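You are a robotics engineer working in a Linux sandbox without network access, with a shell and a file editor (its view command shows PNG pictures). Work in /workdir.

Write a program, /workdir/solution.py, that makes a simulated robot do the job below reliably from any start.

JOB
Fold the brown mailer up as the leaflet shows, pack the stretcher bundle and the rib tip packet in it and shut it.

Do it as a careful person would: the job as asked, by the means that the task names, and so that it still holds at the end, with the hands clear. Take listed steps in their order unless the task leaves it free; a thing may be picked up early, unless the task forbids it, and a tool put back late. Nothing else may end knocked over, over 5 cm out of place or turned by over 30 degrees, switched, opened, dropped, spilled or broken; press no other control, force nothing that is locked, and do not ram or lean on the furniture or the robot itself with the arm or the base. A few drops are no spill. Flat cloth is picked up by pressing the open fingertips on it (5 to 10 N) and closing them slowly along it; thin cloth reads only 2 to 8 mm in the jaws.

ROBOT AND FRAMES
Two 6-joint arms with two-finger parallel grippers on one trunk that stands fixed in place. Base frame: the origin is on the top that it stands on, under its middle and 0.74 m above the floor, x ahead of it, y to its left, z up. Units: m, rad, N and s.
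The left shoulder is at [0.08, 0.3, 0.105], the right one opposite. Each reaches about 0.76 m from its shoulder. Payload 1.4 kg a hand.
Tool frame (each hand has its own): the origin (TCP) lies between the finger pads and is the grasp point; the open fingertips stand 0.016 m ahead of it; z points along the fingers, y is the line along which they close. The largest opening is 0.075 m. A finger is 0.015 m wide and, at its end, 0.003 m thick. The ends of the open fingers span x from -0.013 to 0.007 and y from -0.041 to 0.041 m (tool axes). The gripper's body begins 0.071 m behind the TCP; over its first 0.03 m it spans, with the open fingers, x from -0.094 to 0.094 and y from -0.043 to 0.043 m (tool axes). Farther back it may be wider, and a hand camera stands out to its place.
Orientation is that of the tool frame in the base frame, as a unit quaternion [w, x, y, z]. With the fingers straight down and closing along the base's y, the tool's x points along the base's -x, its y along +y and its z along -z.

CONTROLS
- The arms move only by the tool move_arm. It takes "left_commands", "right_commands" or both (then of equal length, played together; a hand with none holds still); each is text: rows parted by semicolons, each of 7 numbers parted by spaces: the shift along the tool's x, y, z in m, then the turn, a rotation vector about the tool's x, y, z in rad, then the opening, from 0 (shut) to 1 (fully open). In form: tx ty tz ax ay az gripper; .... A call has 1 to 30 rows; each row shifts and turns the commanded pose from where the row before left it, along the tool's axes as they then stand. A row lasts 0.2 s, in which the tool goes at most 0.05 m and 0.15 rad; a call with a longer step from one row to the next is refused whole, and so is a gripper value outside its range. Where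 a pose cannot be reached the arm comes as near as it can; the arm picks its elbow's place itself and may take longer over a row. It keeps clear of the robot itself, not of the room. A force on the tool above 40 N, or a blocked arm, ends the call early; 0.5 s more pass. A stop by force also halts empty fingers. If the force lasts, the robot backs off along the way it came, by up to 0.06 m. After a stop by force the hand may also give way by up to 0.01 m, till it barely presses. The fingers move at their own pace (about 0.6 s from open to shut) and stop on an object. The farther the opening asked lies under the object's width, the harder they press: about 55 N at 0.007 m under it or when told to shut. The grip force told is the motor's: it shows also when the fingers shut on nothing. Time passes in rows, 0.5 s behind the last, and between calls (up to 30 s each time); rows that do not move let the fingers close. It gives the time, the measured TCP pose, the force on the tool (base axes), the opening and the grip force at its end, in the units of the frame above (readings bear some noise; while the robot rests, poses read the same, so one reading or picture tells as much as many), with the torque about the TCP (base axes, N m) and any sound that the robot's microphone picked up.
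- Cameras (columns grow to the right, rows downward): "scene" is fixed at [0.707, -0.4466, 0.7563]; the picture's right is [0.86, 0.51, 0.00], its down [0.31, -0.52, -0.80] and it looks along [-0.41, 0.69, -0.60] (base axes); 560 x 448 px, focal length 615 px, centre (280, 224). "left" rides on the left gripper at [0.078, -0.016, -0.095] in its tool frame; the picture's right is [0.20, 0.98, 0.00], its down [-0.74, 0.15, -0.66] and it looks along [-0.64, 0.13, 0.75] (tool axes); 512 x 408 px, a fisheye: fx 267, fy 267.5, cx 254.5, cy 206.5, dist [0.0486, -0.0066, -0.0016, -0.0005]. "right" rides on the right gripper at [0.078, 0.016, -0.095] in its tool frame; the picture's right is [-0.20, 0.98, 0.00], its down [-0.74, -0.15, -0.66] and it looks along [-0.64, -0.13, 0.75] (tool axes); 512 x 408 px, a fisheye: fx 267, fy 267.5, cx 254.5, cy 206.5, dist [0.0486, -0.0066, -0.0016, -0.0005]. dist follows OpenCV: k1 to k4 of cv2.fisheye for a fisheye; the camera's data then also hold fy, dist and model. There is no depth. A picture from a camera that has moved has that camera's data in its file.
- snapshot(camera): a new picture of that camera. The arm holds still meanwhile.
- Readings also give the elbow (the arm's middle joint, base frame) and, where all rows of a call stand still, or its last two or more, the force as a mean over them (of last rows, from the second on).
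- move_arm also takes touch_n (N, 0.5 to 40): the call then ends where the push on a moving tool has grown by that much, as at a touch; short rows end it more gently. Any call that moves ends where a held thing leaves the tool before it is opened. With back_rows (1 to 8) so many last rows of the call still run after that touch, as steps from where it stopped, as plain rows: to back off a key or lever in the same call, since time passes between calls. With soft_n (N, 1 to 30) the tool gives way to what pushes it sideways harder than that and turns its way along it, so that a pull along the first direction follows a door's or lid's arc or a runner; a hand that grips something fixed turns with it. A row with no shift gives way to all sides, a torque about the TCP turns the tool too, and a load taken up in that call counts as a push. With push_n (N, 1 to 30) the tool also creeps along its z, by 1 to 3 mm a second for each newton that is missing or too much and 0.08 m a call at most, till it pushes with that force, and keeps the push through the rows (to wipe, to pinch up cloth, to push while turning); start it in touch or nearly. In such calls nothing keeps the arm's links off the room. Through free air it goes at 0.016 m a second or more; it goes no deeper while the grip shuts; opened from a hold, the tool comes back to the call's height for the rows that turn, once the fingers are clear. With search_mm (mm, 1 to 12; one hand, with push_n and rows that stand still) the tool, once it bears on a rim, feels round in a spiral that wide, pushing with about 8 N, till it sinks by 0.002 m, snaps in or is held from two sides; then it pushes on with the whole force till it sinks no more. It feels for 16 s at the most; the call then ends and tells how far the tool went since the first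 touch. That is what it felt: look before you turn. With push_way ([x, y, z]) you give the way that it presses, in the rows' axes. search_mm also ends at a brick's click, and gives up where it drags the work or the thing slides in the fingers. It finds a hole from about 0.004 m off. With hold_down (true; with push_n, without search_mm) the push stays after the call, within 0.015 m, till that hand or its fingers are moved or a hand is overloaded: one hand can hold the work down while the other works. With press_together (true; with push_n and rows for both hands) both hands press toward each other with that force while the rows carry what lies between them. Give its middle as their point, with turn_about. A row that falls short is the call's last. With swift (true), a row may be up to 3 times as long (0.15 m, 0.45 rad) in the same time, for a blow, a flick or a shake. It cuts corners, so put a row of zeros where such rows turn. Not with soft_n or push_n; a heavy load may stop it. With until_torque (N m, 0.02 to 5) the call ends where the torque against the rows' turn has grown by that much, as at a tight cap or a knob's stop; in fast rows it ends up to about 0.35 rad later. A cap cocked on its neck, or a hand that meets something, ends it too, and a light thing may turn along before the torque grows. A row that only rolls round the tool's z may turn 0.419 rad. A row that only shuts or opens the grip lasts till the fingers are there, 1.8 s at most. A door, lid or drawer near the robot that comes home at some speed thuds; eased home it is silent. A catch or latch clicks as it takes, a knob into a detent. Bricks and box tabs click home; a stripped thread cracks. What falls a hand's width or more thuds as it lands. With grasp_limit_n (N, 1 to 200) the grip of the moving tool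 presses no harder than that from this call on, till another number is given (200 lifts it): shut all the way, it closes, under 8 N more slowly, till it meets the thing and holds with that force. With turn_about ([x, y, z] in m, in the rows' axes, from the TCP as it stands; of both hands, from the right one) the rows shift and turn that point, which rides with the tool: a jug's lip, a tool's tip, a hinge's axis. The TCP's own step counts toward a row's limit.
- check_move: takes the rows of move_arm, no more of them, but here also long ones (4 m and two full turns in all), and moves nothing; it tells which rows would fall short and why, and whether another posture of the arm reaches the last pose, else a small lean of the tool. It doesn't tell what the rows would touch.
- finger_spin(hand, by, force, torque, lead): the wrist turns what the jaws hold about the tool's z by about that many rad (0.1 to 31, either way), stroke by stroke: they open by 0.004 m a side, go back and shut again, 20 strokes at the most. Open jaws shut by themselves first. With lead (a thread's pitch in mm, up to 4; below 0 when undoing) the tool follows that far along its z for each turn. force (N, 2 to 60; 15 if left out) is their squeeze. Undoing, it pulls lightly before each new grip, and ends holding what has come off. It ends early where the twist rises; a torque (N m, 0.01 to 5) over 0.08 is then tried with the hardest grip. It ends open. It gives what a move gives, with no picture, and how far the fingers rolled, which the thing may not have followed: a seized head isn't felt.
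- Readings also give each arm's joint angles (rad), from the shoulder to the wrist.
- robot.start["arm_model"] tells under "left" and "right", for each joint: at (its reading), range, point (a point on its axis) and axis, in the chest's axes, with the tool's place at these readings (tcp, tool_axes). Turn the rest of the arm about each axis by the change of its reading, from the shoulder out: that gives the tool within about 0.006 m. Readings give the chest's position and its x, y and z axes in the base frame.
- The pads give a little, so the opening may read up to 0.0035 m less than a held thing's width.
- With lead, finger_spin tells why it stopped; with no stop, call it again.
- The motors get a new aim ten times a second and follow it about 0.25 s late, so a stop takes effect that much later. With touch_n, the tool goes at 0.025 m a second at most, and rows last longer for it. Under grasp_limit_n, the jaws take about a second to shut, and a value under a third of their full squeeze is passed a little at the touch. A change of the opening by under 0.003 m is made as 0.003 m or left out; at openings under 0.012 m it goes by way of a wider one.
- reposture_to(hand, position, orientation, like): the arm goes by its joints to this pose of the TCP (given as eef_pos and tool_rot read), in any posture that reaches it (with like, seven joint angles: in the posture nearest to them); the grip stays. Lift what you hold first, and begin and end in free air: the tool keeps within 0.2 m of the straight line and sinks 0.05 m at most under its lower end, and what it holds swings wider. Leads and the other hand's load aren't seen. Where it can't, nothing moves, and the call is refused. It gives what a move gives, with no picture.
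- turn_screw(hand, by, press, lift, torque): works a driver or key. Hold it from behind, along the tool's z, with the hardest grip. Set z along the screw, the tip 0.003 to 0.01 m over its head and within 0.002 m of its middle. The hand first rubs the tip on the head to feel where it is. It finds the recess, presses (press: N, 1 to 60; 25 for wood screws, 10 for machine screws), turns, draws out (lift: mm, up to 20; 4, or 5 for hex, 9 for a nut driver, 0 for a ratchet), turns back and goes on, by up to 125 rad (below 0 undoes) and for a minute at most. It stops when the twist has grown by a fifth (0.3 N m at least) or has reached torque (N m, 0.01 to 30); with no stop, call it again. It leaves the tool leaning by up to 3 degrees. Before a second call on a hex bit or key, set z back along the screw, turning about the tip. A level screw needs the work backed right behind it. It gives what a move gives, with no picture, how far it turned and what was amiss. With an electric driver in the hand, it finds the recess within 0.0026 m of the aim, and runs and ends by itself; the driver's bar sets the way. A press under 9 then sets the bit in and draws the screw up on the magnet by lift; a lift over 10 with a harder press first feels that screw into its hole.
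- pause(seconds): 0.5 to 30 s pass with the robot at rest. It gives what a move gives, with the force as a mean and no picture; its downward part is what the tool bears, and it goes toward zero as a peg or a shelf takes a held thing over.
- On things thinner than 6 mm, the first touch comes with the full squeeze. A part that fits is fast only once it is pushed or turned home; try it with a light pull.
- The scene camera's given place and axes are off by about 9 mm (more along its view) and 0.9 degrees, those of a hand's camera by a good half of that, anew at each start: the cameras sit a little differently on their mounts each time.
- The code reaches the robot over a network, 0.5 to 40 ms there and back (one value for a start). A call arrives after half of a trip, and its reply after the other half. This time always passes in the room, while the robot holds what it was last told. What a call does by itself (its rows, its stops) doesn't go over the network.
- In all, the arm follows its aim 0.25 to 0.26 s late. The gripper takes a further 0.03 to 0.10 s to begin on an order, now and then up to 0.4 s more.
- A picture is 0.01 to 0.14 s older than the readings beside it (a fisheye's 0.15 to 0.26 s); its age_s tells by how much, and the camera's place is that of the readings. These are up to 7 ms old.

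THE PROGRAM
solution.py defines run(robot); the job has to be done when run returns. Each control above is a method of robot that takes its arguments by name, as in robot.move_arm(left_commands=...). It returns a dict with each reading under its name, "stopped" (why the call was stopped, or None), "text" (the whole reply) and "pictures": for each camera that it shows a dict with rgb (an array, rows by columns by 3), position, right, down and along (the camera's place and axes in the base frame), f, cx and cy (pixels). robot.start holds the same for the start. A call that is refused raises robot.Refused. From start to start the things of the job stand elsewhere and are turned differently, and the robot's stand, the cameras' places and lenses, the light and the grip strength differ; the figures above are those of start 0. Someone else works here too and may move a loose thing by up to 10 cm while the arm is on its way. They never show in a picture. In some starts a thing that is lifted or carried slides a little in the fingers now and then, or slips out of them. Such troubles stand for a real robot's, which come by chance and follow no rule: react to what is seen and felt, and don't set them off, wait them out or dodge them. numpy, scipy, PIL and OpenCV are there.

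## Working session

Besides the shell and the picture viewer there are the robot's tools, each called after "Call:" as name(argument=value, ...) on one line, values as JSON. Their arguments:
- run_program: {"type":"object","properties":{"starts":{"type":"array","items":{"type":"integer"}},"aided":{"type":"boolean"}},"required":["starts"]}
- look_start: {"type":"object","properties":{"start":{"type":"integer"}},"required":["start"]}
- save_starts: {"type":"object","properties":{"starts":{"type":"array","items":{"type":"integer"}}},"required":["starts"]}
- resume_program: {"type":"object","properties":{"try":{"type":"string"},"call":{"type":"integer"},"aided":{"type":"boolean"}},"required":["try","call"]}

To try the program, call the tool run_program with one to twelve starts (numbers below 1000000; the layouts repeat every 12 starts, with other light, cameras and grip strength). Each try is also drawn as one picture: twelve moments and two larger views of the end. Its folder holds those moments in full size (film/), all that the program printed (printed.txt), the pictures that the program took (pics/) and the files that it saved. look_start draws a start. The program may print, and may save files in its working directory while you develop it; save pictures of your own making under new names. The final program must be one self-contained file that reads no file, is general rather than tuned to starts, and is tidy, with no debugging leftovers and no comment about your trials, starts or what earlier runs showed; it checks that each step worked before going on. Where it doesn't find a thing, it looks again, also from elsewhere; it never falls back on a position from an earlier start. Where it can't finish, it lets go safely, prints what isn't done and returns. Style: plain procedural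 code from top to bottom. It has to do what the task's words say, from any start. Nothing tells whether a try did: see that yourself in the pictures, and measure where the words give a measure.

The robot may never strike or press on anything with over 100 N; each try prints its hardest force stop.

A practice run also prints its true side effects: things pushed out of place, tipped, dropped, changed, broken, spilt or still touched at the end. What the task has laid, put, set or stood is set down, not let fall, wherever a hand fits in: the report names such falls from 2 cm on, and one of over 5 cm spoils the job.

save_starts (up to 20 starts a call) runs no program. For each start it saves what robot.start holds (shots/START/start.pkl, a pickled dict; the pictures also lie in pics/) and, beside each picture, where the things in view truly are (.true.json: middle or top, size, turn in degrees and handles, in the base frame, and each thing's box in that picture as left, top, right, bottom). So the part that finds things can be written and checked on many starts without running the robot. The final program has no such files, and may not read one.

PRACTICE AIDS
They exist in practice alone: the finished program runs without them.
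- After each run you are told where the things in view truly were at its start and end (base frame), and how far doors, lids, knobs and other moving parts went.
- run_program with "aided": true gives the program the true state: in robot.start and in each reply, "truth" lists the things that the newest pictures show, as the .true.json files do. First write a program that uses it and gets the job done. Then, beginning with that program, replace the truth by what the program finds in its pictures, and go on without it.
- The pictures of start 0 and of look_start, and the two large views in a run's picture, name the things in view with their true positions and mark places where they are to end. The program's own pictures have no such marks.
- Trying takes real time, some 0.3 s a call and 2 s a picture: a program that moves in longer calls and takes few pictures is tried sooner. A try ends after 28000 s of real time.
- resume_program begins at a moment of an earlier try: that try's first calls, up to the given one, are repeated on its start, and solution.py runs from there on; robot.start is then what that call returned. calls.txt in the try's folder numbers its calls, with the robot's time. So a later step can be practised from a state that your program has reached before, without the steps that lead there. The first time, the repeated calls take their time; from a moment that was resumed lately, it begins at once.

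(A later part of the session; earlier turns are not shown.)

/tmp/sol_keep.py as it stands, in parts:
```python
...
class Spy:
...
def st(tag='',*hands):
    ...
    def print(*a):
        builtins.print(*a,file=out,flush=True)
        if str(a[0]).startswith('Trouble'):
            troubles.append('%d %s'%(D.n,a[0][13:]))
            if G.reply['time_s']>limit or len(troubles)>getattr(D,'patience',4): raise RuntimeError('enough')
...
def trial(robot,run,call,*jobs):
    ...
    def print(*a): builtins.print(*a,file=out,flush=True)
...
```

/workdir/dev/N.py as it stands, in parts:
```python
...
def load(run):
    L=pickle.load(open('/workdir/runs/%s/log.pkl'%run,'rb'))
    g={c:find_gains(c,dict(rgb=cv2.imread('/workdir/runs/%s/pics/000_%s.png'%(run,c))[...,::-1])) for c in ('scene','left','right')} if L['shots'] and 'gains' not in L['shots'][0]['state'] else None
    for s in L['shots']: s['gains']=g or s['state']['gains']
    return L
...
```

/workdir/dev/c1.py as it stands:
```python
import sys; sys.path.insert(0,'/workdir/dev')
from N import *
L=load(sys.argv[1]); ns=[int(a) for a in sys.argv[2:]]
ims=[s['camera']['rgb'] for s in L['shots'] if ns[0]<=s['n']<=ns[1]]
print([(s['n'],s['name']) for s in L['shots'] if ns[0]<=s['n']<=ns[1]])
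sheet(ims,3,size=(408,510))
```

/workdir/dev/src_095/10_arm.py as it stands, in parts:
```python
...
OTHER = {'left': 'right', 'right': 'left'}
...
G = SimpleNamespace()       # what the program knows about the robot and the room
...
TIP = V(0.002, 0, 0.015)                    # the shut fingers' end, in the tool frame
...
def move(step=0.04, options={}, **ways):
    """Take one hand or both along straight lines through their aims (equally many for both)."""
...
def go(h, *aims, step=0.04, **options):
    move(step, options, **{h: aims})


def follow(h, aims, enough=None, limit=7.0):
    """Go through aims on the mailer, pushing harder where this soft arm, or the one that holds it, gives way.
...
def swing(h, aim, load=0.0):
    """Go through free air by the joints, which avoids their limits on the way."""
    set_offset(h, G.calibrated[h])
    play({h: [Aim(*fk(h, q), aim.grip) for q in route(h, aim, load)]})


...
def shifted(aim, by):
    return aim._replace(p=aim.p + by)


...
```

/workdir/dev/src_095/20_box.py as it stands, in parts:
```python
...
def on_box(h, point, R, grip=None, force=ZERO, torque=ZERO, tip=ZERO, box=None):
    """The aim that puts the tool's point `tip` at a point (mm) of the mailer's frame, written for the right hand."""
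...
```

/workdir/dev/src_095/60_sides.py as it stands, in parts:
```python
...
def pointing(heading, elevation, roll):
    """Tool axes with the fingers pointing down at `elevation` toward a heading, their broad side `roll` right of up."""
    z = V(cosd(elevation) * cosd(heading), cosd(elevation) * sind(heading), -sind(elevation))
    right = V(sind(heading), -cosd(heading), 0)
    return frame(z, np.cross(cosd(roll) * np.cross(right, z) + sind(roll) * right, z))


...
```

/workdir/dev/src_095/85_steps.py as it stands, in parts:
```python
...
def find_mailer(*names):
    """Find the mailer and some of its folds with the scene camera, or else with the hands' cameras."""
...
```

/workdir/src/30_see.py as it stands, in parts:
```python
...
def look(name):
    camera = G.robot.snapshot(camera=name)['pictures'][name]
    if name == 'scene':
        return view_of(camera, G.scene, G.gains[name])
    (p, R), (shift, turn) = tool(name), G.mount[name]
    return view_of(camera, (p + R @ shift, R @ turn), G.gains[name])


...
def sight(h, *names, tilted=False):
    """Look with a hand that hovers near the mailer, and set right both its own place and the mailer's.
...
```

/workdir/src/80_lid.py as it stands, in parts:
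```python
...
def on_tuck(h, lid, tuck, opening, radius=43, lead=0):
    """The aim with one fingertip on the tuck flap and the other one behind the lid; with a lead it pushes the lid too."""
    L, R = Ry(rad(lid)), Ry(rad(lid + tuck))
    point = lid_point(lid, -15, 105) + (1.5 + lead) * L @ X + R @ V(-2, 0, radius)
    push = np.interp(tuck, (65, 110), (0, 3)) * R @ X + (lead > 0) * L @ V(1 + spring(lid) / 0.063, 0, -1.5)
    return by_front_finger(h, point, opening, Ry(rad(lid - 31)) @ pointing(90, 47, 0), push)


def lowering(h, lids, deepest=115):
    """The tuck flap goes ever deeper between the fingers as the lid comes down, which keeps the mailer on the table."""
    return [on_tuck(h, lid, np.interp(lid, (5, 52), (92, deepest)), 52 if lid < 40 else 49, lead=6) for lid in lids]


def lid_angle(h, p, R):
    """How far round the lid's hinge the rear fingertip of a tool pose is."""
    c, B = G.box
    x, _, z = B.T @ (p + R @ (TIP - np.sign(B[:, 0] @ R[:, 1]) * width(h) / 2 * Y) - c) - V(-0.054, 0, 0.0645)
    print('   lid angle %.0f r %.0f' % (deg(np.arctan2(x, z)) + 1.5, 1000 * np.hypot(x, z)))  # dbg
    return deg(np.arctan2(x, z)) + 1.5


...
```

```bash
cd /workdir && cut -c1-200 runs/097_start97/log.txt
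```

```text
   398 S 196/221 m0.01 moved 36 err [1 3 0] -0.0 lt+39
398 FAILED box 251,-34,0 th 1 |fw=91? bw=91? l=52? lt=51? Lfe=90? Lbe=90? Low=90? Lwt=81? Liw=98? Llw=89? Rfe=90? Rbe=90? Row=90? Rwt=82? Riw=97? Rlw=89?
   401 S 219/231 m0.02 moved 1 err [0 3 0] -0.2 lt+6
   403 L 171/177 m0.03 moved 7 err [-2 -5  0] -1.0  dq [-0.3 -0.2 -0.1  0.2  0.2  0.1]
404 arc box 235,-34,0 th 4 |lt=64 | l tip [ 12  16 123] err [-1  1 -5] 2deg w56.5
405 follow [0. 0. 0.] box 233,-34,0 th 4 |l=70 | l tip [ 16  24 100] err [  0   9 -12] 4deg w51.4
406 follow [-0.6 -0.4  2.4] box 222,-35,0 th 7 | | l tip [16 20 94] err [-3  4 -9] 2deg w48.4
   407 S 206/231 m0.03 moved 28 err [0 1 0] -0.5 l-20 lt+46
408 follow [0. 0. 0.] box 198,-38,0 th 10 |l=76 lt=66 | l tip [18 28 82] err [ -1  12 -18] 4deg w48.6
   lid angle 65 r 55
409 follow [-0.3 -0.2  3.7] box 190,-40,0 th 13 |l=74 | l tip [15 23 85] err [-6  8 -7] 2deg w48.4
   lid angle 60 r 55
410 follow [ 0.4 -1.   4.7] box 189,-42,0 th 12 | | l tip [19 16 83] err [-5  1 -1] 1deg w48.4
   lid angle 62 r 59
411 follow [ 1.1 -0.7  4.9] box 189,-42,0 th 12 | | l tip [21 16 78] err [-4  1  0] 0deg w48.4
   lid angle 66 r 60
412 follow [ 1.7 -0.6  4.9] box 189,-42,0 th 12 |l=77 | l tip [22 16 74] err [-3  1  0] 1deg w48.4
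   lid angle 70 r 61
413 follow [0. 0. 0.] box 188,-42,0 th 12 |l=85 lt=60 | l tip [24 21 62] err [ -1   6 -13] 3deg w48.6
   lid angle 81 r 58
414 follow [0.3 0.7 3.4] box 188,-42,0 th 12 | | l tip [27 21 69] err [-1  6 -7] 3deg w48.6
   lid angle 79 r 60
415 follow [0.3 0.4 4.9] box 188,-42,0 th 12 |l=82 | l tip [34 16 76] err [-1  1 -3] 2deg w57.6
   lid angle 76 r 62
416 follow [0.3 0.9 5.9] box 188,-42,0 th 12 |l=84 | l tip [36 17 77] err [-3  2 -2] 2deg w65.5
   lid angle 79 r 59
417 follow [0.7 1.2 6.3] box 188,-42,0 th 12 |lt=54 | l tip [39 17 74] err [-5  2  3] 1deg w69.8
   lid angle 81 r 59
418 follow [ 1.9 -0.3  4.3] box 189,-43,0 th 12 |l=86 lt=46 | l tip [39 16 72] err [-4  1  7] 1deg w69.8
   lid angle 84 r 59
419 follow [ 3.4 -2.7  0.7] box 189,-43,0 th 12 |lt=43 | l tip [39 17 70] err [-5  2  5] 2deg w69.8
   lid angle 85 r 59
420 follow [ 4.8 -4.6 -2.3] box 189,-43,0 th 12 |lt=38 | l tip [39 17 65] err [-5  2  0] 2deg w69.8
   lid angle 90 r 58
   424 S 320/357 m0.02 moved 33 err [1 2 0] 0.5 lt+42
Trouble with the lid: the lid does not stay shut.
424 FAILED box 189,-43,0 th 12 |fw=91? bw=91? l=53? lt=48? Lfe=90? Lbe=90? Low=90? Lwt=81? Liw=98? Llw=89? Rfe=90? Rbe=90? Row=90 Rwt=82? Riw=97? Rlw=89? | l tip [172 531 115] err [ 0 -3  0] 1deg w69.
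   427 S 332/366 m0.02 moved 0 err [1 2 0] 0.6 lt+7
   429 L 150/165 m0.04 moved 10 err [-5 -6  0] -1.1  dq [-0.1  0.1  0.1  0.2  0.4  0.1]
430 arc box 173,-46,0 th 16 |l=55 lt=62 | l tip [ 12  18 124] err [-1  3 -5] 2deg w55.6
431 follow [0. 0. 0.] box 164,-45,0 th 19 |l=69 | l tip [16 30 97] err [  0  14 -14] 4deg w51.7
432 follow [-0.2 -1.5  1.5] box 164,-46,0 th 19 |l=72 | l tip [18 20 95] err [-1  4 -8] 2deg w48.8
   433 S 159/226 m0.01 moved 24 err [-4 -1  0] -3.0 l-30 lt+48
434 follow [0. 0. 0.] box 140,-48,0 th 26 |l=76 | l tip [21 28 81] err [  1  12 -18] 5deg w48.8
   lid angle 67 r 57
435 follow [0. 0. 0.] box 139,-48,0 th 27 |l=84 | l tip [26 27 64] err [  0  12 -11] 4deg w48.8
   lid angle 81 r 60
436 follow [-0.2 -2.1  0.9] box 139,-48,0 th 27 | | l tip [26 21 66] err [ -2   5 -10] 3deg w48.8
   lid angle 81 r 59
437 follow [ 0.1 -0.4  4.1] box 139,-48,0 th 27 |l=83 | l tip [33 17 74] err [-1  2 -4] 1deg w57.8
   lid angle 78 r 61
438 follow [0.1 0.7 5.7] box 139,-48,0 th 27 | | l tip [36 16 77] err [-4  1 -2] 2deg w65.8
   lid angle 78 r 59
439 follow [0.8 0.9 6. ] box 139,-48,0 th 27 |l=85 lt=57 | l tip [39 17 74] err [-4  1  3] 1deg w70.1
   lid angle 82 r 59
440 follow [ 2.1 -0.4  4. ] box 140,-50,0 th 27 |lt=47 | l tip [40 15 72] err [-4  0  7] 1deg w70.1
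   lid angle 84 r 59
441 follow [ 3.8 -2.9  0.3] box 140,-50,0 th 27 |lt=44 | l tip [40 15 70] err [-4  0  5] 1deg w70.1
   lid angle 85 r 59
442 follow [ 4.9 -4.4 -2.4] box 140,-50,0 th 27 |lt=41 | l tip [39 17 66] err [-4  2  1] 2deg w70.1
   lid angle 90 r 58
   446 S 324/347 m0.02 moved 19 err [1 1 0] -0.2 lt+40
Trouble with the lid: the lid does not stay shut.
446 FAILED box 140,-50,0 th 27 |fw=91? bw=91? l=54? lt=50? Lfe=90? Lbe=90? Low=90? Lwt=81? Liw=98? Llw=89? Rfe=90? Rbe=90? Row=90 Rwt=82? Riw=97 Rlw=89? | l tip [345 460 115] err [-1  0  0] 1deg w69.9
   449 S 331/351 m0.02 moved 0 err [1 1 0] -0.3 lt+10
   451 L 122/138 m0.05 moved 5 err [-1 -3  0] -1.7  dq [-0.2  0.1  0.2  0.4  0.9 -1. ]
452 arc box 146,-66,0 th 36 |bw=90 lt=64 | l tip [ 18  17 125] err [ 4  2 -3] 1deg w55.9
453 follow [0. 0. 0.] box 146,-67,0 th 37 |l=72 lt=66 | l tip [24 31 97] err [  8  15 -15] 5deg w52.0
454 follow [-0.4 -2.4  0.6] box 140,-79,0 th 40 |l=74 | l tip [18 26 91] err [ -1  10 -12] 3deg w49.0
   455 S 235/265 m0.03 moved 25 err [0 1 0] -0.0 l-5 lt+44
456 follow [0. 0. 0.] box 135,-85,0 th 42 |l=81 | l tip [32 36 74] err [ 11  20 -25] 6deg w49.0
   lid angle 78 r 64
457 follow [0. 0. 0.] box 133,-90,0 th 43 |bw=91 l=85 | l tip [35 23 63] err [  8   7 -12] 4deg w49.3
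   lid angle 84 r 67
458 follow [-0.6 -1.6  0.7] box 133,-91,0 th 43 | | l tip [30 24 65] err [  1   9 -12] 2deg w49.2
   lid angle 83 r 62
459 follow [-0.3 -1.1  2.7] box 133,-91,0 th 43 |l=82 lt=62 | l tip [32 19 72] err [-2  4 -6] 2deg w58.3
   lid angle 78 r 59
460 follow [0.  0.  4.4] box 133,-90,0 th 43 | | l tip [35 18 75] err [-5  3 -4] 2deg w66.3
   lid angle 79 r 57
461 follow [0.9 0.6 5.4] box 133,-90,0 th 43 |l=85 | l tip [38 17 73] err [-5  2  2] 2deg w70.3
   lid angle 82 r 57
462 follow [2.4 0.1 4.3] box 136,-91,0 th 43 |lt=51 | l tip [39 15 71] err [-4  0  6] 2deg w70.3
   lid angle 85 r 58
463 follow [ 3.9 -1.1  1.8] box 136,-91,0 th 43 |lt=49 | l tip [39 16 69] err [-4  1  4] 2deg w70.3
   lid angle 86 r 58
464 follow [ 5.4 -2.3 -0.4] box 136,-91,0 th 43 |l=87 lt=45 | l tip [40 18 64] err [-4  2  0] 2deg w70.3
   lid angle 91 r 59
   468 S 301/377 m0.03 moved 15 err [3 0 0] 1.0 lt+37
Trouble with the lid: the lid does not stay shut.
468 FAILED box 136,-92,0 th 43 |fw=91? bw=91 l=54 lt=53? Lfe=90? Lbe=90? Low=90? Lwt=81? Liw=98? Llw=89? Rfe=90? Rbe=90? Row=90 Rwt=82? Riw=97 Rlw=89? | l tip [498 365 116] err [ 0 -1  1] 1deg w70.3 |
   471 S 298/373 m0.02 moved 1 err [2 0 0] 1.1 lt+10
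   473 L 139/146 m0.03 moved 3 err [ 4 -1  0] 0.4  dq [ 0.   0.1  0.2  0.5  0.2 -0.5]
474 arc box 133,-96,0 th 44 |lt=62 | l tip [ 22  18 123] err [10  2 -6] 9deg w56.4
475 follow [0. 0. 0.] box 131,-96,0 th 45 |l=67 | l tip [29 28 95] err [ 14  12 -16] 6deg w52.4
476 follow [-0.5 -1.9  1.4] box 129,-98,0 th 45 |l=74 | l tip [26 21 89] err [  8   5 -14] 6deg w49.5
   477 S 231/305 m0.04 moved 11 err [2 0 0] -0.1 l-5 lt+46
478 follow [0. 0. 0.] box 128,-99,0 th 45 |l=78 | l tip [38 27 78] err [ 18  11 -21] 8deg w49.5
   lid angle 76 r 70
479 follow [0. 0. 0.] box 127,-99,0 th 45 |l=84 lt=69 | l tip [39 19 64] err [ 13   4 -11] 4deg w49.6
   lid angle 84 r 72
480 follow [-1.3 -2.4  0. ] box 127,-99,0 th 45 | | l tip [36 22 66] err [  8   7 -11] 4deg w49.6
   lid angle 83 r 68
481 follow [-1.6 -3.3  0.9] box 127,-100,0 th 45 |lt=64 | l tip [33 24 69] err [ 0  8 -9] 8deg w57.8
   lid angle 81 r 60
482 follow [-0.9 -3.   2.4] box 127,-100,0 th 45 |l=79 lt=62 | l tip [33 14 77] err [-5 -1 -2] 10deg w65.7
   lid angle 76 r 57
483 follow [-0.9 -1.4  4.1] box 127,-100,0 th 45 | | l tip [35 13 76] err [-6 -2  4] 7deg w69.8
   lid angle 77 r 56
484 follow [-0.3 -1.   3.5] box 127,-100,0 th 45 |l=86 lt=56 | l tip [37 16 70] err [-6  1  5] 5deg w69.8
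   lid angle 84 r 56
485 follow [ 1.4 -1.8  1.5] box 127,-100,0 th 45 |lt=50 | l tip [37 17 68] err [-6  2  3] 4deg w69.6
   lid angle 86 r 57
486 follow [ 3.  -2.6 -0.1] box 127,-100,0 th 45 |lt=46 | l tip [39 19 64] err [-5  4  0] 3deg w69.8
   lid angle 90 r 58
   490 S 327/400 m0.02 moved 3 err [ 4 -2  0] 1.0 l+5 lt+37
Trouble with the lid: the lid does not stay shut.
490 FAILED box 127,-100,0 th 45 |fw=91? bw=91 l=54 lt=53? Lfe=90? Lbe=90? Low=90? Lwt=81? Liw=98? Llw=89? Rfe=90? Rbe=90? Row=90 Rwt=83 Riw=97 Rlw=89? | l tip [523 350 116] err [ 0 -1  1] 1deg w69.8 |
Traceback (most recent call last):
  File "solution.py", line 2185, in trial
    for job in jobs: job()
                     ~~~^^
  File "solution.py", line 2191, in v1
    attempt(*steps()[13]); linger(); st('== end')
    ~~~~~~~^^^^^^^^^^^^^^
  File "solution.py", line 2062, in attempt
    return step(*arguments)
  File "solution.py", line 2011, in shut_lid
    raise Failed('the lid does not stay shut')
<run_path>.Failed: the lid does not stay shut

490 FAILED box 127,-100,0 th 45 |fw=91? bw=91 l=54 lt=53? Lfe=90? Lbe=90? Low=90? Lwt=81? Liw=98? Llw=89? Rfe=90? Rbe=90? Row=90 Rwt=83 Riw=97 Rlw=89? | l tip [523 350 116] err [ 0 -1  1] 1deg w69.8 |
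```

```bash
cd /workdir && grep -n "def on_box" -A12 src/20_box.py && grep -n "def placed" -A6 src/20_box.py && cat > dev/x2.py <<'E'
def behind_back(g, gap, push=0):
    return on_box(g, (-57 - gap, 15, 56), pointing(65, 42, 0), 0.0, push * X, tip=TIP)
def v1():
    G.folds.update(lid=90,tuck=90); find_mailer('lid'); G.folds['tuck']=60; find_mailer('lid','tuck')
    h=G.first; g=OTHER[h]
    swing(g, behind_back(g, 30)); sight(g)
    go(g, behind_back(g, -3), step=0.008); st('stop',g)
    swing(h, shifted(on_tuck(h, G.folds['lid'], 50, 60, 47), 0.03 * Z))
    sight(h, 'tuck'); look('scene')
    stop=G.aim[g]; L=G.folds['lid']; print(L)
    for lid,tuck,op,r,push in ((L,50,60,47,0),(L-3,65,60,47,0.5),(L-6,80,60,46,2),(L-9,92,56,44,3),(42,102,52,43,4),(42,110,49,43,4)):
        move(0.008,**{h:[on_tuck(h,lid,tuck,op,r)],g:[stop._replace(force=push*G.box[1]@X)]}); st('arc',h,g)
    look('scene'); look(h)
    follow(h, lowering(h, (46, 52, 58, 62, 65, 65)), lambda p,R: lid_angle(h,p,R)>67)
    st('end',g); look('scene')
def run(robot): G.wood=np.load('/workdir/dev/wood97.npy'); trial(robot,'095_start97',397,v1)
E
dev/mk dev/x2.py
```

```text
112:def on_box(h, point, R, grip=None, force=ZERO, torque=ZERO, tip=ZERO, box=None):
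113-    """The aim that puts the tool's point `tip` at a point (mm) of the mailer's frame, written for the right hand."""
114-    p, B = G.box if box is None else box
115-    M = np.diag([1.0, -SIDE[h], 1.0])
116-    point, R = for_hand(h, np.asarray(point, float) / 1000 - R @ tip, R)
117-    return Aim(p + B @ point, B @ R, grip, B @ M @ force, -SIDE[h] * B @ M @ torque)
118-
119-
107:def placed(h, x, y, heading):
108-    """A pose of the mailer on the table, written for work with the right hand."""
109-    return for_hand(h, V(x, y, 0), Rz(rad(heading)))
110-
111-
112-def on_box(h, point, R, grip=None, force=ZERO, torque=ZERO, tip=ZERO, box=None):
113-    """The aim that puts the tool's point `tip` at a point (mm) of the mailer's frame, written for the right hand."""
```

Call:
resume_program(try="095_start97", call=397, aided=true)

```text
start 97: the program ran to its end; ended at 954 s after 24 calls; force stops 0; side effects: spares box back is still touched; spares box lid is still touched; spares box flap is still touched; picture: runs/098_start97/film.png
truly, at the start (base frame, m): brown mailer middle [0.209, -0.174, 0.002], turned 92.0 degrees; stretcher bundle middle [0.059, 0.146, 0.018], turned -179.0 degrees; brown mailer inside top [0.205, -0.174, 0.003], turned 92.0 degrees; rib tip packet middle [0.202, 0.144, 0.019], turned 92.0 degrees; brown mailer left front ear middle [0.298, -0.292, 0.002], turned to -0.0 degrees (shut 90.0, open 0.0); brown mailer front wall middle [0.294, -0.171, 0.002], turned to -0.0 degrees (shut 90.0, open 0.0); brown mailer left outer wall middle [0.214, -0.306, 0.002], turned to -0.0 degrees (shut 90.0, open 0.0); brown mailer left wall top middle [0.215, -0.341, 0.002], turned to 0.0 degrees (shut 90.0,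 open 0.0); brown mailer left inner wall middle [0.216, -0.375, 0.002], turned to 0.0 degrees (shut 90.0, open 0.0); brown mailer left back ear middle [0.129, -0.298, 0.002], turned to 0.0 degrees (shut 90.0, open 0.0); brown mailer right front ear middle [0.289, -0.05, 0.002], turned to -0.0 degrees (shut 90.0, open 0.0); brown mailer back wall middle [0.124, -0.177, 0.002], turned to -0.0 degrees (shut 90.0, open 0.0); brown mailer right outer wall middle [0.205, -0.041, 0.002], turned to -0.0 degrees (shut 90.0, open 0.0); goods board middle [0.104, 0.146, 0.005], turned 89.0 degrees; brown mailer left lid wing middle [0.044, -0.292, 0.002], turned to 0.0 degrees (shut 90.0, open 0.0); brown mailer right back ear middle [0.121, -0.055, 0.002], turned to 0.0 degrees (shut 90.0, open 0.0)
truly, at the end (base frame, m): brown mailer middle [0.258, -0.033, 0.002], turned 90.0 degrees; brown mailer back wall middle [0.204, -0.032, 0.033], turned to 91.0 degrees (shut 90.0, open 0.0); brown mailer lid middle [0.257, -0.033, 0.067], turned to 86.1 degrees (shut 90.0, open 0.0); brown mailer tuck flap middle [0.328, -0.033, 0.048], turned to 52.8 degrees (shut 90.0, open 0.0); brown mailer front wall middle [0.311, -0.033, 0.033], turned to 91.2 degrees (shut 90.0, open 0.0); brown mailer right wall top middle [0.259, 0.065, 0.065], turned to 80.8 degrees (shut 90.0, open 0.0); brown mailer right lid wing middle [0.259, 0.057, 0.044], turned to 88.9 degrees (shut 90.0, open 0.0); brown mailer right inner wall middle [0.259, 0.061, 0.035], turned to 98.5 degrees (shut 90.0, open 0.0); brown mailer left back ear middle [0.227, -0.13, 0.031], turned to 89.5 degrees (shut 90.0, open 0.0); brown mailer left lid wing middle [0.258, -0.123, 0.044], turned to 88.9 degrees (shut 90.0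, open 0.0); brown mailer right outer wall middle [0.259, 0.068, 0.033], turned to 89.6 degrees (shut 90.0, open 0.0); brown mailer left wall top middle [0.257, -0.131, 0.065], turned to 82.3 degrees (shut 90.0, open 0.0); brown mailer left inner wall middle [0.257, -0.127, 0.034], turned to 97.0 degrees (shut 90.0, open 0.0); brown mailer left outer wall middle [0.257, -0.134, 0.033], turned to 89.6 degrees (shut 90.0, open 0.0); brown mailer left front ear middle [0.287, -0.131, 0.031], turned to 89.5 degrees (shut 90.0, open 0.0); goods board middle [0.104, 0.148, 0.005], turned 90.0 degrees
truly, parts that move: brown mailer left front ear turns from 90 (shut) to 0 (open) degrees: -0 at the start, -0 to 89.5 on the way, 89.5 at the end; brown mailer front wall turns from 90 (shut) to 0 (open) degrees: -0 at the start, -0 to 91.2 on the way, 91.2 at the end; brown mailer left outer wall turns from 90 (shut) to 0 (open) degrees: -0 at the start, -0 to 89.6 on the way, 89.6 at the end; brown mailer left wall top turns from 90 (shut) to 0 (open) degrees: 0 at the start, 0 to 82.3 on the way, 82.3 at the end; brown mailer left inner wall turns from 90 (shut) to 0 (open) degrees: 0 at the start, 0 to 97 on the way, 97 at the end; brown mailer left back ear turns from 90 (shut) to 0 (open) degrees: 0 at the start, 0 to 89.5 on the way, 89.5 at the end; brown mailer right front ear turns from 90 (shut) to 0 (open) degrees: -0 at the start, -0 to 89.5 on the way, 89.5 at the end; brown mailer back wall turns from 90 (shut) to 0 (open) degrees: -0 at the start, -0 to 91.2 on the way, 91 at the end
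```

```bash
cd /workdir && cut -c1-200 runs/098_start97/log.txt; cd dev; python3 c1.py 098_start97 399 500
```

```text
   398 S 196/220 m0.01 moved 36 err [1 3 0] -0.0 lt+39
   399 S 221/232 m0.02 moved 1 err [0 3 0] -0.2 lt+6
   402 R 182/194 m0.02 moved 3 err [2 1 0] 0.3  dq [ 0.1 -0.  -0.2  0.4  0.4 -2. ]
403 stop box 251,-34,0 th 1 |fw=91 bw=91 l=52 lt=51 Lfe=90? Lbe=90? Low=90 Lwt=81 Liw=98? Llw=89 Rfe=90? Rbe=90 Row=90 Rwt=82 Riw=97 Rlw=89 | r tip [-59   8  52] err [-5 -7 -4] 1deg w0.0
   405 L 154/162 m0.03 moved 6 err [ 0 -5  0] -0.9  dq [-0.3 -0.2 -0.1  0.   0.2  0.2]
51.1721591575815
407 arc box 251,-33,0 th 1 | | l tip [ 49  16 138] err [3 1 5] 1deg w60.4 | r tip [-56  13  53] err [-4 -7 -3] 1deg w0.0
408 arc box 251,-34,0 th 1 |lt=59 | l tip [ 43  14 125] err [ 4 -1 -2] 1deg w60.4 | r tip [-56  13  53] err [-4 -6 -3] 1deg w0.0
409 arc box 252,-33,0 th 0 |l=59 lt=68 | l tip [ 31  14 118] err [ 1 -1 -3] 1deg w60.4 | r tip [-54  14  55] err [-1 -5 -1] 0deg w0.0
410 arc box 253,-33,0 th 0 |l=66 lt=64 | l tip [ 24  14 116] err [ 2 -1 -2] 1deg w56.5 | r tip [-53  14  55] err [-1 -5 -1] 0deg w0.0
411 arc box 253,-33,0 th 0 | | l tip [ 23  13 114] err [ 5 -2  1] 1deg w52.6 | r tip [-52  14  55] err [ 0 -5 -1] 1deg w0.0
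412 arc box 253,-33,0 th 0 | | l tip [ 24  11 113] err [ 9 -4  3] 2deg w48.9 | r tip [-53  14  55] err [ 0 -5 -1] 0deg w0.0
415 follow [0. 0. 0.] box 253,-33,0 th 0 |l=81 | l tip [32 20 88] err [ 11   4 -12] 4deg w48.8
   lid angle 67 r 68
416 follow [-1.8  0.4  3.2] box 253,-33,0 th 0 | | l tip [31 17 87] err [ 9  1 -4] 3deg w48.9
   lid angle 66 r 69
417 follow [-3.3  0.2  4.1] box 253,-33,0 th 0 |l=85 lt=60 | l tip [32 14 85] err [ 8 -1  1] 3deg w49.0
   lid angle 66 r 71
418 follow [-4.5  0.   3.7] box 252,-33,0 th 0 |lt=56 | l tip [32 10 85] err [ 7 -5  7] 4deg w48.9
   lid angle 66 r 72
419 follow [-5.6  0.4  2.2] box 252,-33,0 th 0 |lt=53 | l tip [32  9 84] err [ 6 -6 10] 4deg w48.8
   lid angle 66 r 73
420 follow [-6.9  0.7 -0.1] box 252,-33,0 th 0 | | l tip [32  9 83] err [ 6 -6  9] 4deg w48.9
   lid angle 66 r 73
420 end box 252,-33,0 th 0 | | r tip [-53  15  55] err [-1 -5 -1] 0deg w0.0
[(399, 'scene'), (402, 'right'), (405, 'left'), (406, 'scene'), (413, 'scene'), (414, 'left'), (421, 'scene')]
```

```bash
cd /workdir && cat dev/release.py && python3 dev/release.py && wc -l solution.py && grep -n "dbg\|st(" solution.py | grep -v "cdist\|list(\|best(\|last(\|first(" | head; cp solution.py dev/release_099.py
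```

```text
"""final build: src without the practice lines"""
import glob,re,subprocess
parts=[]
for f in sorted(glob.glob('/workdir/src/[1-9]*.py')):
    lines=[l for l in open(f).read().split('\n') if not re.match(r"\s*st\(",l) and not l.endswith('# dbg')]
    parts.append('\n'.join(lines).strip('\n'))
s='\n\n\n'.join(parts)+'\n'
assert not re.search(r"\bD\.|dbg|\bst\(|\bsave\(",s)
open('/workdir/solution.py','w').write(s); compile(s,'s','exec'); print(len(s.split('\n')),'lines')
2052 lines
2051 solution.py
```

Call:
run_program(starts=[204,205,206,207,208,209,210,211,212,213,214,215])

```text
start 204: the program ran to its end; ended at 865 s after 383 calls; force stops 0; side effects: none; picture: runs/099_start204/film.png
truly, at the start (base frame, m): brown mailer middle [0.257, 0.204, 0.002], turned 52.0 degrees; stretcher bundle middle [0.125, 0.55, 0.018], turned -177.0 degrees; brown mailer inside top [0.254, 0.206, 0.003], turned 52.0 degrees; rib tip packet middle [0.268, 0.552, 0.019], turned 94.0 degrees; brown mailer right front ear middle [0.398, 0.248, 0.002], turned to -0.0 degrees (shut 90.0, open 0.0); brown mailer right wall top middle [0.36, 0.336, 0.002], turned to 0.0 degrees (shut 90.0, open 0.0); brown mailer right outer wall middle [0.338, 0.308, 0.002], turned to -0.0 degrees (shut 90.0, open 0.0); brown mailer right inner wall middle [0.381, 0.363, 0.002], turned to 0.0 degrees (shut 90.0, open 0.0); brown mailer right back ear middle [0.265, 0.351, 0.002], turned to 0.0 degrees (shut 90.0, open 0.0); brown mailer front wall middle [0.324, 0.151, 0.002], turned to 0.0 degrees (shut 90.0, open 0.0); brown mailer back wall middle [0.189, 0.256, 0.002], turned to -0.0 degrees (shut 90.0, open 0.0); brown mailer right lid wing middle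 [0.193, 0.397, 0.002], turned to 0.0 degrees (shut 90.0, open 0.0); brown mailer lid middle [0.123, 0.308, 0.002], turned to -0.0 degrees (shut 90.0, open 0.0); brown mailer left front ear middle [0.249, 0.056, 0.002], turned to -0.0 degrees (shut 90.0, open 0.0); brown mailer left outer wall middle [0.175, 0.099, 0.002], turned to -0.0 degrees (shut 90.0, open 0.0); brown mailer left back ear middle [0.116, 0.16, 0.002], turned to 0.0 degrees (shut 90.0, open 0.0)
truly, at the end (base frame, m): brown mailer middle [0.286, 0.017, 0.002], turned 89.0 degrees; stretcher bundle middle [0.307, 0.022, 0.012], turned -91.0 degrees; rib tip packet middle [0.262, 0.038, 0.013], turned -91.0 degrees; goods board middle [0.17, 0.551, 0.005], turned 91.0 degrees; white tray middle [-0.145, 0.665, 0.015], turned 90.0 degrees; mailer leaflet middle [-0.163, 0.284, 0.133], turned 94.0 degrees
truly, parts that move: brown mailer right front ear turns from 90 (shut) to 0 (open) degrees: -0 at the start, -25.5 to 172 on the way, 89.5 at the end; brown mailer right wall top turns from 90 (shut) to 0 (open) degrees: 0 at the start, 0 to 99.5 on the way, 82.5 at the end; brown mailer right outer wall turns from 90 (shut) to 0 (open) degrees: -0 at the start, -0.8 to 90.4 on the way, 89.6 at the end; brown mailer right inner wall turns from 90 (shut) to 0 (open) degrees: 0 at the start, 0 to 109.7 on the way, 96.8 at the end; brown mailer right back ear turns from 90 (shut) to 0 (open) degrees: 0 at the start, -14.4 to 172 on the way, 89.5 at the end; brown mailer front wall turns from 90 (shut) to 0 (open) degrees: 0 at the start, -3 to 147.2 on the way, 89.2 at the end; brown mailer back wall turns from 90 (shut) to 0 (open) degrees: -0 at the start, -0.5 to 143.9 on the way, 91.2 at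 the end; brown mailer right lid wing turns from 90 (shut) to 0 (open) degrees: 0 at the start, 0 to 172 on the way, 89.1 at the end
The mailer is folded, packed and shut.

start 205: the program ran to its end; ended at 913 s after 391 calls; force stops 0; side effects: none; picture: runs/099_start205/film.png
truly, at the start (base frame, m): brown mailer middle [0.209, -0.174, 0.002], turned 92.0 degrees; stretcher bundle middle [0.059, 0.146, 0.018], turned -179.0 degrees; brown mailer inside top [0.205, -0.174, 0.003], turned 92.0 degrees; rib tip packet middle [0.202, 0.144, 0.019], turned 92.0 degrees; brown mailer left front ear middle [0.298, -0.292, 0.002], turned to -0.0 degrees (shut 90.0, open 0.0); brown mailer front wall middle [0.294, -0.171, 0.002], turned to -0.0 degrees (shut 90.0, open 0.0); brown mailer left outer wall middle [0.214, -0.306, 0.002], turned to -0.0 degrees (shut 90.0, open 0.0); brown mailer left wall top middle [0.215, -0.341, 0.002], turned to 0.0 degrees (shut 90.0, open 0.0); brown mailer left inner wall middle [0.216, -0.375, 0.002], turned to 0.0 degrees (shut 90.0, open 0.0); brown mailer left back ear middle [0.129, -0.298, 0.002], turned to 0.0 degrees (shut 90.0, open 0.0); brown mailer right front ear middle [0.289, -0.05, 0.002], turned to -0.0 degrees (shut 90.0, open 0.0); brown mailer back wall middle [0.124, -0.177, 0.002], turned to -0.0 degrees (shut 90.0, open 0.0); brown mailer right outer wall middle [0.205, -0.041, 0.002], turned to -0.0 degrees (shut 90.0, open 0.0); goods board middle [0.104, 0.146, 0.005], turned 89.0 degrees; brown mailer left lid wing middle [0.044, -0.292, 0.002], turned to 0.0 degrees (shut 90.0, open 0.0); brown mailer right back ear middle [0.121, -0.055, 0.002], turned to 0.0 degrees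 (shut 90.0, open 0.0)
truly, at the end (base frame, m): brown mailer middle [0.255, -0.03, 0.002], turned 91.0 degrees; stretcher bundle middle [0.278, -0.023, 0.012], turned 92.0 degrees; rib tip packet middle [0.236, -0.06, 0.013], turned 94.0 degrees; red rosette middle [0.065, 0.625, 0.021], turned 90.0 degrees; peg board middle [0.0, 0.655, 0.02], turned 90.0 degrees; brown mailer left wall top middle [0.256, -0.127, 0.065], turned to 81.7 degrees (shut 90.0, open 0.0); brown mailer left inner wall middle [0.256, -0.124, 0.035], turned to 97.5 degrees (shut 90.0, open 0.0); goods board middle [0.104, 0.145, 0.005], turned 89.0 degrees
truly, parts that move: brown mailer left front ear turns from 90 (shut) to 0 (open) degrees: -0 at the start, -27.8 to 172 on the way, 89.5 at the end; brown mailer front wall turns from 90 (shut) to 0 (open) degrees: -0 at the start, -2.5 to 148.3 on the way, 89.2 at the end; brown mailer left outer wall turns from 90 (shut) to 0 (open) degrees: -0 at the start, -0.5 to 90.4 on the way, 89.6 at the end; brown mailer left wall top turns from 90 (shut) to 0 (open) degrees: 0 at the start, 0 to 99 on the way, 81.7 at the end; brown mailer left inner wall turns from 90 (shut) to 0 (open) degrees: 0 at the start, 0 to 113.9 on the way, 97.5 at the end; brown mailer left back ear turns from 90 (shut) to 0 (open) degrees: 0 at the start, -9.9 to 172 on the way, 89.5 at the end; brown mailer right front ear turns from 90 (shut) to 0 (open) degrees: -0 at the start, -27.8 to 172 on the way, 89.5 at the end; brown mailer back wall turns from 90 (shut) to 0 (open) degrees: -0 at the start, -0.4 to 141.7 on the way, 91.2 at the end
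The mailer is folded, packed and shut.

start 206: the program ran to its end; ended at 831 s after 360 calls; force stops 0; side effects: none; picture: runs/099_start206/film.png
truly, at the start (base frame, m): brown mailer middle [0.21, 0.158, 0.002], turned 59.0 degrees; stretcher bundle middle [0.123, 0.602, 0.018], turned 104.0 degrees; brown mailer inside top [0.206, 0.161, 0.003], turned 59.0 degrees; rib tip packet middle [0.154, 0.462, 0.019], turned 15.0 degrees; brown mailer right inner wall middle [0.314, 0.331, 0.002], turned to 0.0 degrees (shut 90.0, open 0.0); brown mailer right front ear middle [0.344, 0.219, 0.002], turned to -0.0 degrees (shut 90.0, open 0.0); brown mailer right wall top middle [0.296, 0.302, 0.002], turned to 0.0 degrees (shut 90.0, open 0.0); brown mailer right outer wall middle [0.278, 0.272, 0.002], turned to -0.0 degrees (shut 90.0, open 0.0); brown mailer right back ear middle [0.2, 0.306, 0.002], turned to 0.0 degrees (shut 90.0, open 0.0); brown mailer front wall middle [0.283, 0.114, 0.002], turned to 0.0 degrees (shut 90.0, open 0.0); brown mailer back wall middle [0.136, 0.203, 0.002], turned to -0.0 degrees (shut 90.0, open 0.0); brown mailer right lid wing middle [0.123, 0.343, 0.002], turned to 0.0 degrees (shut 90.0, open 0.0); brown mailer left front ear middle [0.219, 0.011, 0.002], turned to -0.0 degrees (shut 90.0, open 0.0); brown mailer lid middle [0.065, 0.246, 0.002], turned to -0.0 degrees (shut 90.0, open 0.0); brown mailer left outer wall middle [0.141, 0.045, 0.002], turned to -0.0 degrees (shut 90.0, open 0.0); goods board middle [0.133, 0.558, 0.005], turned 12.0 degrees
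truly, at the end (base frame, m): brown mailer middle [0.291, 0.014, 0.002], turned 90.0 degrees; stretcher bundle middle [0.313, 0.018, 0.012], turned -92.0 degrees; rib tip packet middle [0.267, 0.036, 0.013], turned -91.0 degrees; goods board middle [0.133, 0.558, 0.005], turned 12.0 degrees; brown mailer right wall top middle [0.292, 0.112, 0.065], turned to 82.8 degrees (shut 90.0, open 0.0); brown mailer right outer wall middle [0.292, 0.115, 0.033], turned to 89.6 degrees (shut 90.0, open 0.0); brown mailer right inner wall middle [0.291, 0.108, 0.034], turned to 96.5 degrees (shut 90.0, open 0.0); brown mailer right lid wing middle [0.29, 0.104, 0.039], turned to 89.1 degrees (shut 90.0, open 0.0)
truly, parts that move: brown mailer right inner wall turns from 90 (shut) to 0 (open) degrees: 0 at the start, 0 to 105.4 on the way, 96.5 at the end; brown mailer right front ear turns from 90 (shut) to 0 (open) degrees: -0 at the start, -25.8 to 172 on the way, 89.5 at the end; brown mailer right wall top turns from 90 (shut) to 0 (open) degrees: 0 at the start, 0 to 99.4 on the way, 82.8 at the end; brown mailer right outer wall turns from 90 (shut) to 0 (open) degrees: -0 at the start, -0.7 to 90.4 on the way, 89.6 at the end; brown mailer right back ear turns from 90 (shut) to 0 (open) degrees: 0 at the start, -4.1 to 172 on the way, 89.5 at the end; brown mailer front wall turns from 90 (shut) to 0 (open) degrees: 0 at the start, -2.8 to 147.2 on the way, 89.2 at the end; brown mailer back wall turns from 90 (shut) to 0 (open) degrees: -0 at the start, -0.8 to 143.2 on the way, 91.2 at the end; brown mailer right lid wing turns from 90 (shut) to 0 (open) degrees: 0 at the start, 0 to 172 on the way, 89.1 at the end
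The mailer is folded, packed and shut.

start 207: the program ran to its end; ended at 858 s after 376 calls; force stops 0; side effects: none; picture: runs/099_start207/film.png
truly, at the start (base frame, m): brown mailer middle [0.202, 0.228, 0.002], turned 82.0 degrees; stretcher bundle middle [0.144, 0.534, 0.018], turned -124.0 degrees; brown mailer inside top [0.198, 0.228, 0.003], turned 82.0 degrees; rib tip packet middle [0.228, 0.649, 0.019], turned 147.0 degrees; brown mailer right front ear middle [0.302, 0.337, 0.002], turned to -0.0 degrees (shut 90.0, open 0.0); brown mailer front wall middle [0.286, 0.216, 0.002], turned to 0.0 degrees (shut 90.0, open 0.0); brown mailer right outer wall middle [0.22, 0.359, 0.002], turned to -0.0 degrees (shut 90.0, open 0.0); brown mailer right wall top middle [0.225, 0.394, 0.002], turned to 0.0 degrees (shut 90.0, open 0.0); brown mailer right inner wall middle [0.229, 0.428, 0.002], turned to 0.0 degrees (shut 90.0, open 0.0); brown mailer left front ear middle [0.269, 0.096, 0.002], turned to -0.0 degrees (shut 90.0, open 0.0); brown mailer right back ear middle [0.135, 0.36, 0.002], turned to 0.0 degrees (shut 90.0, open 0.0); brown mailer back wall middle [0.117, 0.24, 0.002], turned to -0.0 degrees (shut 90.0, open 0.0); brown mailer left outer wall middle [0.184, 0.097, 0.002], turned to -0.0 degrees (shut 90.0, open 0.0); brown mailer left wall top middle [0.179, 0.062, 0.002], turned to 0.0 degrees (shut 90.0, open 0.0); brown mailer left back ear middle [0.102, 0.119, 0.002], turned to 0.0 degrees (shut 90.0, open 0.0); brown mailer left inner wall middle [0.174, 0.028, 0.002], turned to 0.0 degrees (shut 90.0, open 0.0)
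truly, at the end (base frame, m): brown mailer middle [0.275, 0.025, 0.002], turned 88.0 degrees; stretcher bundle middle [0.298, 0.018, 0.012], turned 87.0 degrees; rib tip packet middle [0.253, 0.047, 0.013], turned -94.0 degrees; goods board middle [0.17, 0.57, 0.005], turned 144.0 degrees; white tray middle [-0.195, 0.615, 0.015], turned 90.0 degrees; brown mailer right wall top middle [0.279, 0.122, 0.065], turned to 82.5 degrees (shut 90.0, open 0.0); brown mailer right outer wall middle [0.28, 0.126, 0.033], turned to 89.6 degrees (shut 90.0, open 0.0)
truly, parts that move: brown mailer right front ear turns from 90 (shut) to 0 (open) degrees: -0 at the start, -27.8 to 172 on the way, 89.5 at the end; brown mailer front wall turns from 90 (shut) to 0 (open) degrees: 0 at the start, -2.6 to 148.2 on the way, 89.2 at the end; brown mailer right outer wall turns from 90 (shut) to 0 (open) degrees: -0 at the start, -0.9 to 90.4 on the way, 89.6 at the end; brown mailer right wall top turns from 90 (shut) to 0 (open) degrees: 0 at the start, 0 to 99.4 on the way, 82.5 at the end; brown mailer right inner wall turns from 90 (shut) to 0 (open) degrees: 0 at the start, 0 to 103.1 on the way, 96.8 at the end; brown mailer left front ear turns from 90 (shut) to 0 (open) degrees: -0 at the start, -27.8 to 172 on the way, 89.5 at the end; brown mailer right back ear turns from 90 (shut) to 0 (open) degrees: 0 at the start, -2 to 172 on the way, 89.5 at the end; brown mailer back wall turns from 90 (shut) to 0 (open) degrees: -0 at the start, -0.2 to 143.5 on the way, 91.2 at the end
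The mailer is folded, packed and shut.

start 208: the program ran to its end; ended at 857 s after 375 calls; force stops 0; side effects: none; picture: runs/099_start208/film.png
truly, at the start (base frame, m): brown mailer middle [0.231, 0.214, 0.002], turned 75.0 degrees; stretcher bundle middle [0.092, 0.596, 0.018], turned 126.0 degrees; brown mailer inside top [0.227, 0.215, 0.003], turned 75.0 degrees; rib tip packet middle [0.172, 0.478, 0.019], turned 37.0 degrees; brown mailer right front ear middle [0.344, 0.31, 0.002], turned to -0.0 degrees (shut 90.0, open 0.0); brown mailer front wall middle [0.314, 0.192, 0.002], turned to 0.0 degrees (shut 90.0, open 0.0); brown mailer right outer wall middle [0.265, 0.342, 0.002], turned to -0.0 degrees (shut 90.0, open 0.0); brown mailer right wall top middle [0.274, 0.376, 0.002], turned to 0.0 degrees (shut 90.0, open 0.0); brown mailer right inner wall middle [0.283, 0.409, 0.002], turned to 0.0 degrees (shut 90.0, open 0.0); brown mailer right back ear middle [0.181, 0.353, 0.002], turned to 0.0 degrees (shut 90.0, open 0.0); brown mailer left front ear middle [0.281, 0.075, 0.002], turned to -0.0 degrees (shut 90.0, open 0.0); brown mailer back wall middle [0.148, 0.236, 0.002], turned to -0.0 degrees (shut 90.0, open 0.0); brown mailer left outer wall middle [0.197, 0.086, 0.002], turned to -0.0 degrees (shut 90.0, open 0.0); brown mailer right lid wing middle [0.096, 0.366, 0.002], turned to 0.0 degrees (shut 90.0, open 0.0); brown mailer left wall top middle [0.188, 0.052, 0.002], turned to 0.0 degrees (shut 90.0, open 0.0); brown mailer left back ear middle [0.119, 0.118, 0.002], turned to 0.0 degrees (shut 90.0, open 0.0)
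truly, at the end (base frame, m): brown mailer middle [0.288, 0.024, 0.002], turned 91.0 degrees; stretcher bundle middle [0.31, 0.027, 0.012], turned -90.0 degrees; rib tip packet middle [0.264, 0.045, 0.013], turned -92.0 degrees; goods board middle [0.117, 0.559, 0.005], turned 34.0 degrees; brown mailer right wall top middle [0.286, 0.122, 0.065], turned to 81.9 degrees (shut 90.0, open 0.0); brown mailer right outer wall middle [0.286, 0.125, 0.033], turned to 89.6 degrees (shut 90.0, open 0.0); brown mailer right inner wall middle [0.287, 0.118, 0.035], turned to 97.3 degrees (shut 90.0, open 0.0); brown mailer right lid wing middle [0.285, 0.114, 0.039], turned to 89.1 degrees (shut 90.0, open 0.0)
truly, parts that move: brown mailer right front ear turns from 90 (shut) to 0 (open) degrees: -0 at the start, -27.8 to 172 on the way, 89.5 at the end; brown mailer front wall turns from 90 (shut) to 0 (open) degrees: 0 at the start, -2.6 to 147.9 on the way, 89.2 at the end; brown mailer right outer wall turns from 90 (shut) to 0 (open) degrees: -0 at the start, -0.8 to 90.4 on the way, 89.6 at the end; brown mailer right wall top turns from 90 (shut) to 0 (open) degrees: 0 at the start, 0 to 99.4 on the way, 81.9 at the end; brown mailer right inner wall turns from 90 (shut) to 0 (open) degrees: 0 at the start, 0 to 110.1 on the way, 97.3 at the end; brown mailer right back ear turns from 90 (shut) to 0 (open) degrees: 0 at the start, -2.8 to 172 on the way, 89.5 at the end; brown mailer left front ear turns from 90 (shut) to 0 (open) degrees: -0 at the start, -27.8 to 172 on the way, 89.5 at the end; brown mailer back wall turns from 90 (shut) to 0 (open) degrees: -0 at the start, -0.2 to 143.5 on the way, 91.2 at the end
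The mailer is folded, packed and shut.

start 209: the program ran to its end; ended at 886 s after 387 calls; force stops 0; side effects: none; picture: runs/099_start209/film.png
truly, at the start (base frame, m): brown mailer middle [0.166, 0.118, 0.002], turned 87.0 degrees; stretcher bundle middle [0.071, 0.634, 0.018], turned 77.0 degrees; brown mailer inside top [0.162, 0.118, 0.003], turned 87.0 degrees; rib tip packet middle [0.034, 0.496, 0.019], turned -12.0 degrees; brown mailer right front ear middle [0.258, 0.234, 0.002], turned to -0.0 degrees (shut 90.0, open 0.0); brown mailer right inner wall middle [0.178, 0.319, 0.002], turned to 0.0 degrees (shut 90.0, open 0.0); brown mailer right wall top middle [0.176, 0.285, 0.002], turned to 0.0 degrees (shut 90.0, open 0.0); brown mailer right outer wall middle [0.174, 0.25, 0.002], turned to -0.0 degrees (shut 90.0, open 0.0); brown mailer front wall middle [0.251, 0.113, 0.002], turned to 0.0 degrees (shut 90.0, open 0.0); brown mailer right back ear middle [0.09, 0.244, 0.002], turned to 0.0 degrees (shut 90.0, open 0.0); brown mailer left inner wall middle [0.154, -0.084, 0.002], turned to 0.0 degrees (shut 90.0, open 0.0); brown mailer left front ear middle [0.243, -0.008, 0.002], turned to -0.0 degrees (shut 90.0, open 0.0); brown mailer left wall top middle [0.156, -0.049, 0.002], turned to 0.0 degrees (shut 90.0, open 0.0); brown mailer back wall middle [0.081, 0.123, 0.002], turned to -0.0 degrees (shut 90.0, open 0.0); brown mailer left outer wall middle [0.158, -0.015, 0.002], turned to -0.0 degrees (shut 90.0, open 0.0); brown mailer right lid wing middle [0.004, 0.24, 0.002], turned to 0.0 degrees (shut 90.0, open 0.0)
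truly, at the end (base frame, m): brown mailer middle [0.254, 0.025, 0.002], turned 89.0 degrees; stretcher bundle middle [0.275, 0.026, 0.012], turned -90.0 degrees; rib tip packet middle [0.231, 0.048, 0.013], turned 90.0 degrees; goods board middle [0.059, 0.591, 0.005], turned -15.0 degrees; white tray middle [-0.245, 0.665, 0.015], turned 90.0 degrees
truly, parts that move: brown mailer right front ear turns from 90 (shut) to 0 (open) degrees: -0 at the start, -27.8 to 172 on the way, 89.5 at the end; brown mailer right inner wall turns from 90 (shut) to 0 (open) degrees: 0 at the start, 0 to 107.8 on the way, 96.8 at the end; brown mailer right wall top turns from 90 (shut) to 0 (open) degrees: 0 at the start, 0 to 99.4 on the way, 82.5 at the end; brown mailer right outer wall turns from 90 (shut) to 0 (open) degrees: -0 at the start, -0.7 to 90.4 on the way, 89.6 at the end; brown mailer front wall turns from 90 (shut) to 0 (open) degrees: 0 at the start, -2.5 to 148.1 on the way, 89.2 at the end; brown mailer right back ear turns from 90 (shut) to 0 (open) degrees: 0 at the start, -2.2 to 172 on the way, 89.5 at the end; brown mailer left inner wall turns from 90 (shut) to 0 (open) degrees: 0 at the start, 0 to 107.5 on the way, 97.9 at the end; brown mailer left front ear turns from 90 (shut) to 0 (open) degrees: -0 at the start, -27.8 to 172 on the way, 89.5 at the end
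The mailer is folded, packed and shut.

start 210: the program ran to its end; ended at 826 s after 360 calls; force stops 0; side effects: none; picture: runs/099_start210/film.png
truly, at the start (base frame, m): brown mailer middle [0.213, 0.127, 0.002], turned 96.0 degrees; stretcher bundle middle [0.155, 0.599, 0.018], turned 43.0 degrees; brown mailer inside top [0.209, 0.126, 0.003], turned 96.0 degrees; rib tip packet middle [0.048, 0.504, 0.019], turned -46.0 degrees; brown mailer right front ear middle [0.284, 0.257, 0.002], turned to -0.0 degrees (shut 90.0, open 0.0); brown mailer front wall middle [0.298, 0.136, 0.002], turned to 0.0 degrees (shut 90.0, open 0.0); brown mailer right outer wall middle [0.199, 0.258, 0.002], turned to -0.0 degrees (shut 90.0, open 0.0); brown mailer right wall top middle [0.195, 0.293, 0.002], turned to 0.0 degrees (shut 90.0, open 0.0); brown mailer right inner wall middle [0.191, 0.327, 0.002], turned to 0.0 degrees (shut 90.0, open 0.0); brown mailer left inner wall middle [0.235, -0.074, 0.002], turned to 0.0 degrees (shut 90.0, open 0.0); brown mailer right back ear middle [0.116, 0.238, 0.002], turned to 0.0 degrees (shut 90.0, open 0.0); brown mailer left front ear middle [0.31, 0.015, 0.002], turned to -0.0 degrees (shut 90.0, open 0.0); brown mailer left wall top middle [0.232, -0.04, 0.002], turned to 0.0 degrees (shut 90.0, open 0.0); brown mailer back wall middle [0.128, 0.117, 0.002], turned to -0.0 degrees (shut 90.0, open 0.0); brown mailer left outer wall middle [0.228, -0.005, 0.002], turned to -0.0 degrees (shut 90.0, open 0.0); brown mailer right lid wing middle [0.032, 0.22, 0.002], turned to 0.0 degrees (shut 90.0, open 0.0)
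truly, at the end (base frame, m): brown mailer middle [0.29, 0.04, 0.002], turned 91.0 degrees; stretcher bundle middle [0.312, 0.039, 0.012], turned -90.0 degrees; rib tip packet middle [0.265, 0.062, 0.013], turned 91.0 degrees; goods board middle [0.125, 0.573, 0.005], turned -49.0 degrees; brown mailer right wall top middle [0.288, 0.137, 0.065], turned to 82.7 degrees (shut 90.0, open 0.0); brown mailer right outer wall middle [0.288, 0.141, 0.033], turned to 89.6 degrees (shut 90.0, open 0.0); brown mailer right inner wall middle [0.288, 0.134, 0.034], turned to 96.6 degrees (shut 90.0, open 0.0); brown mailer right lid wing middle [0.287, 0.13, 0.039], turned to 89.1 degrees (shut 90.0, open 0.0)
truly, parts that move: brown mailer right front ear turns from 90 (shut) to 0 (open) degrees: -0 at the start, -27.7 to 172 on the way, 89.5 at the end; brown mailer front wall turns from 90 (shut) to 0 (open) degrees: 0 at the start, -2.8 to 147.8 on the way, 89.2 at the end; brown mailer right outer wall turns from 90 (shut) to 0 (open) degrees: -0 at the start, -0.6 to 90.4 on the way, 89.6 at the end; brown mailer right wall top turns from 90 (shut) to 0 (open) degrees: 0 at the start, 0 to 99.4 on the way, 82.7 at the end; brown mailer right inner wall turns from 90 (shut) to 0 (open) degrees: 0 at the start, 0 to 104.8 on the way, 96.6 at the end; brown mailer left inner wall turns from 90 (shut) to 0 (open) degrees: 0 at the start, 0 to 107.4 on the way, 97.7 at the end; brown mailer right back ear turns from 90 (shut) to 0 (open) degrees: 0 at the start, -3.3 to 172 on the way, 89.5 at the end; brown mailer left front ear turns from 90 (shut) to 0 (open) degrees: -0 at the start, -27.7 to 172 on the way, 89.5 at the end
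The mailer is folded, packed and shut.

start 211: the program ran to its end; ended at 901 s after 394 calls; force stops 0; side effects: none; picture: runs/099_start211/film.png
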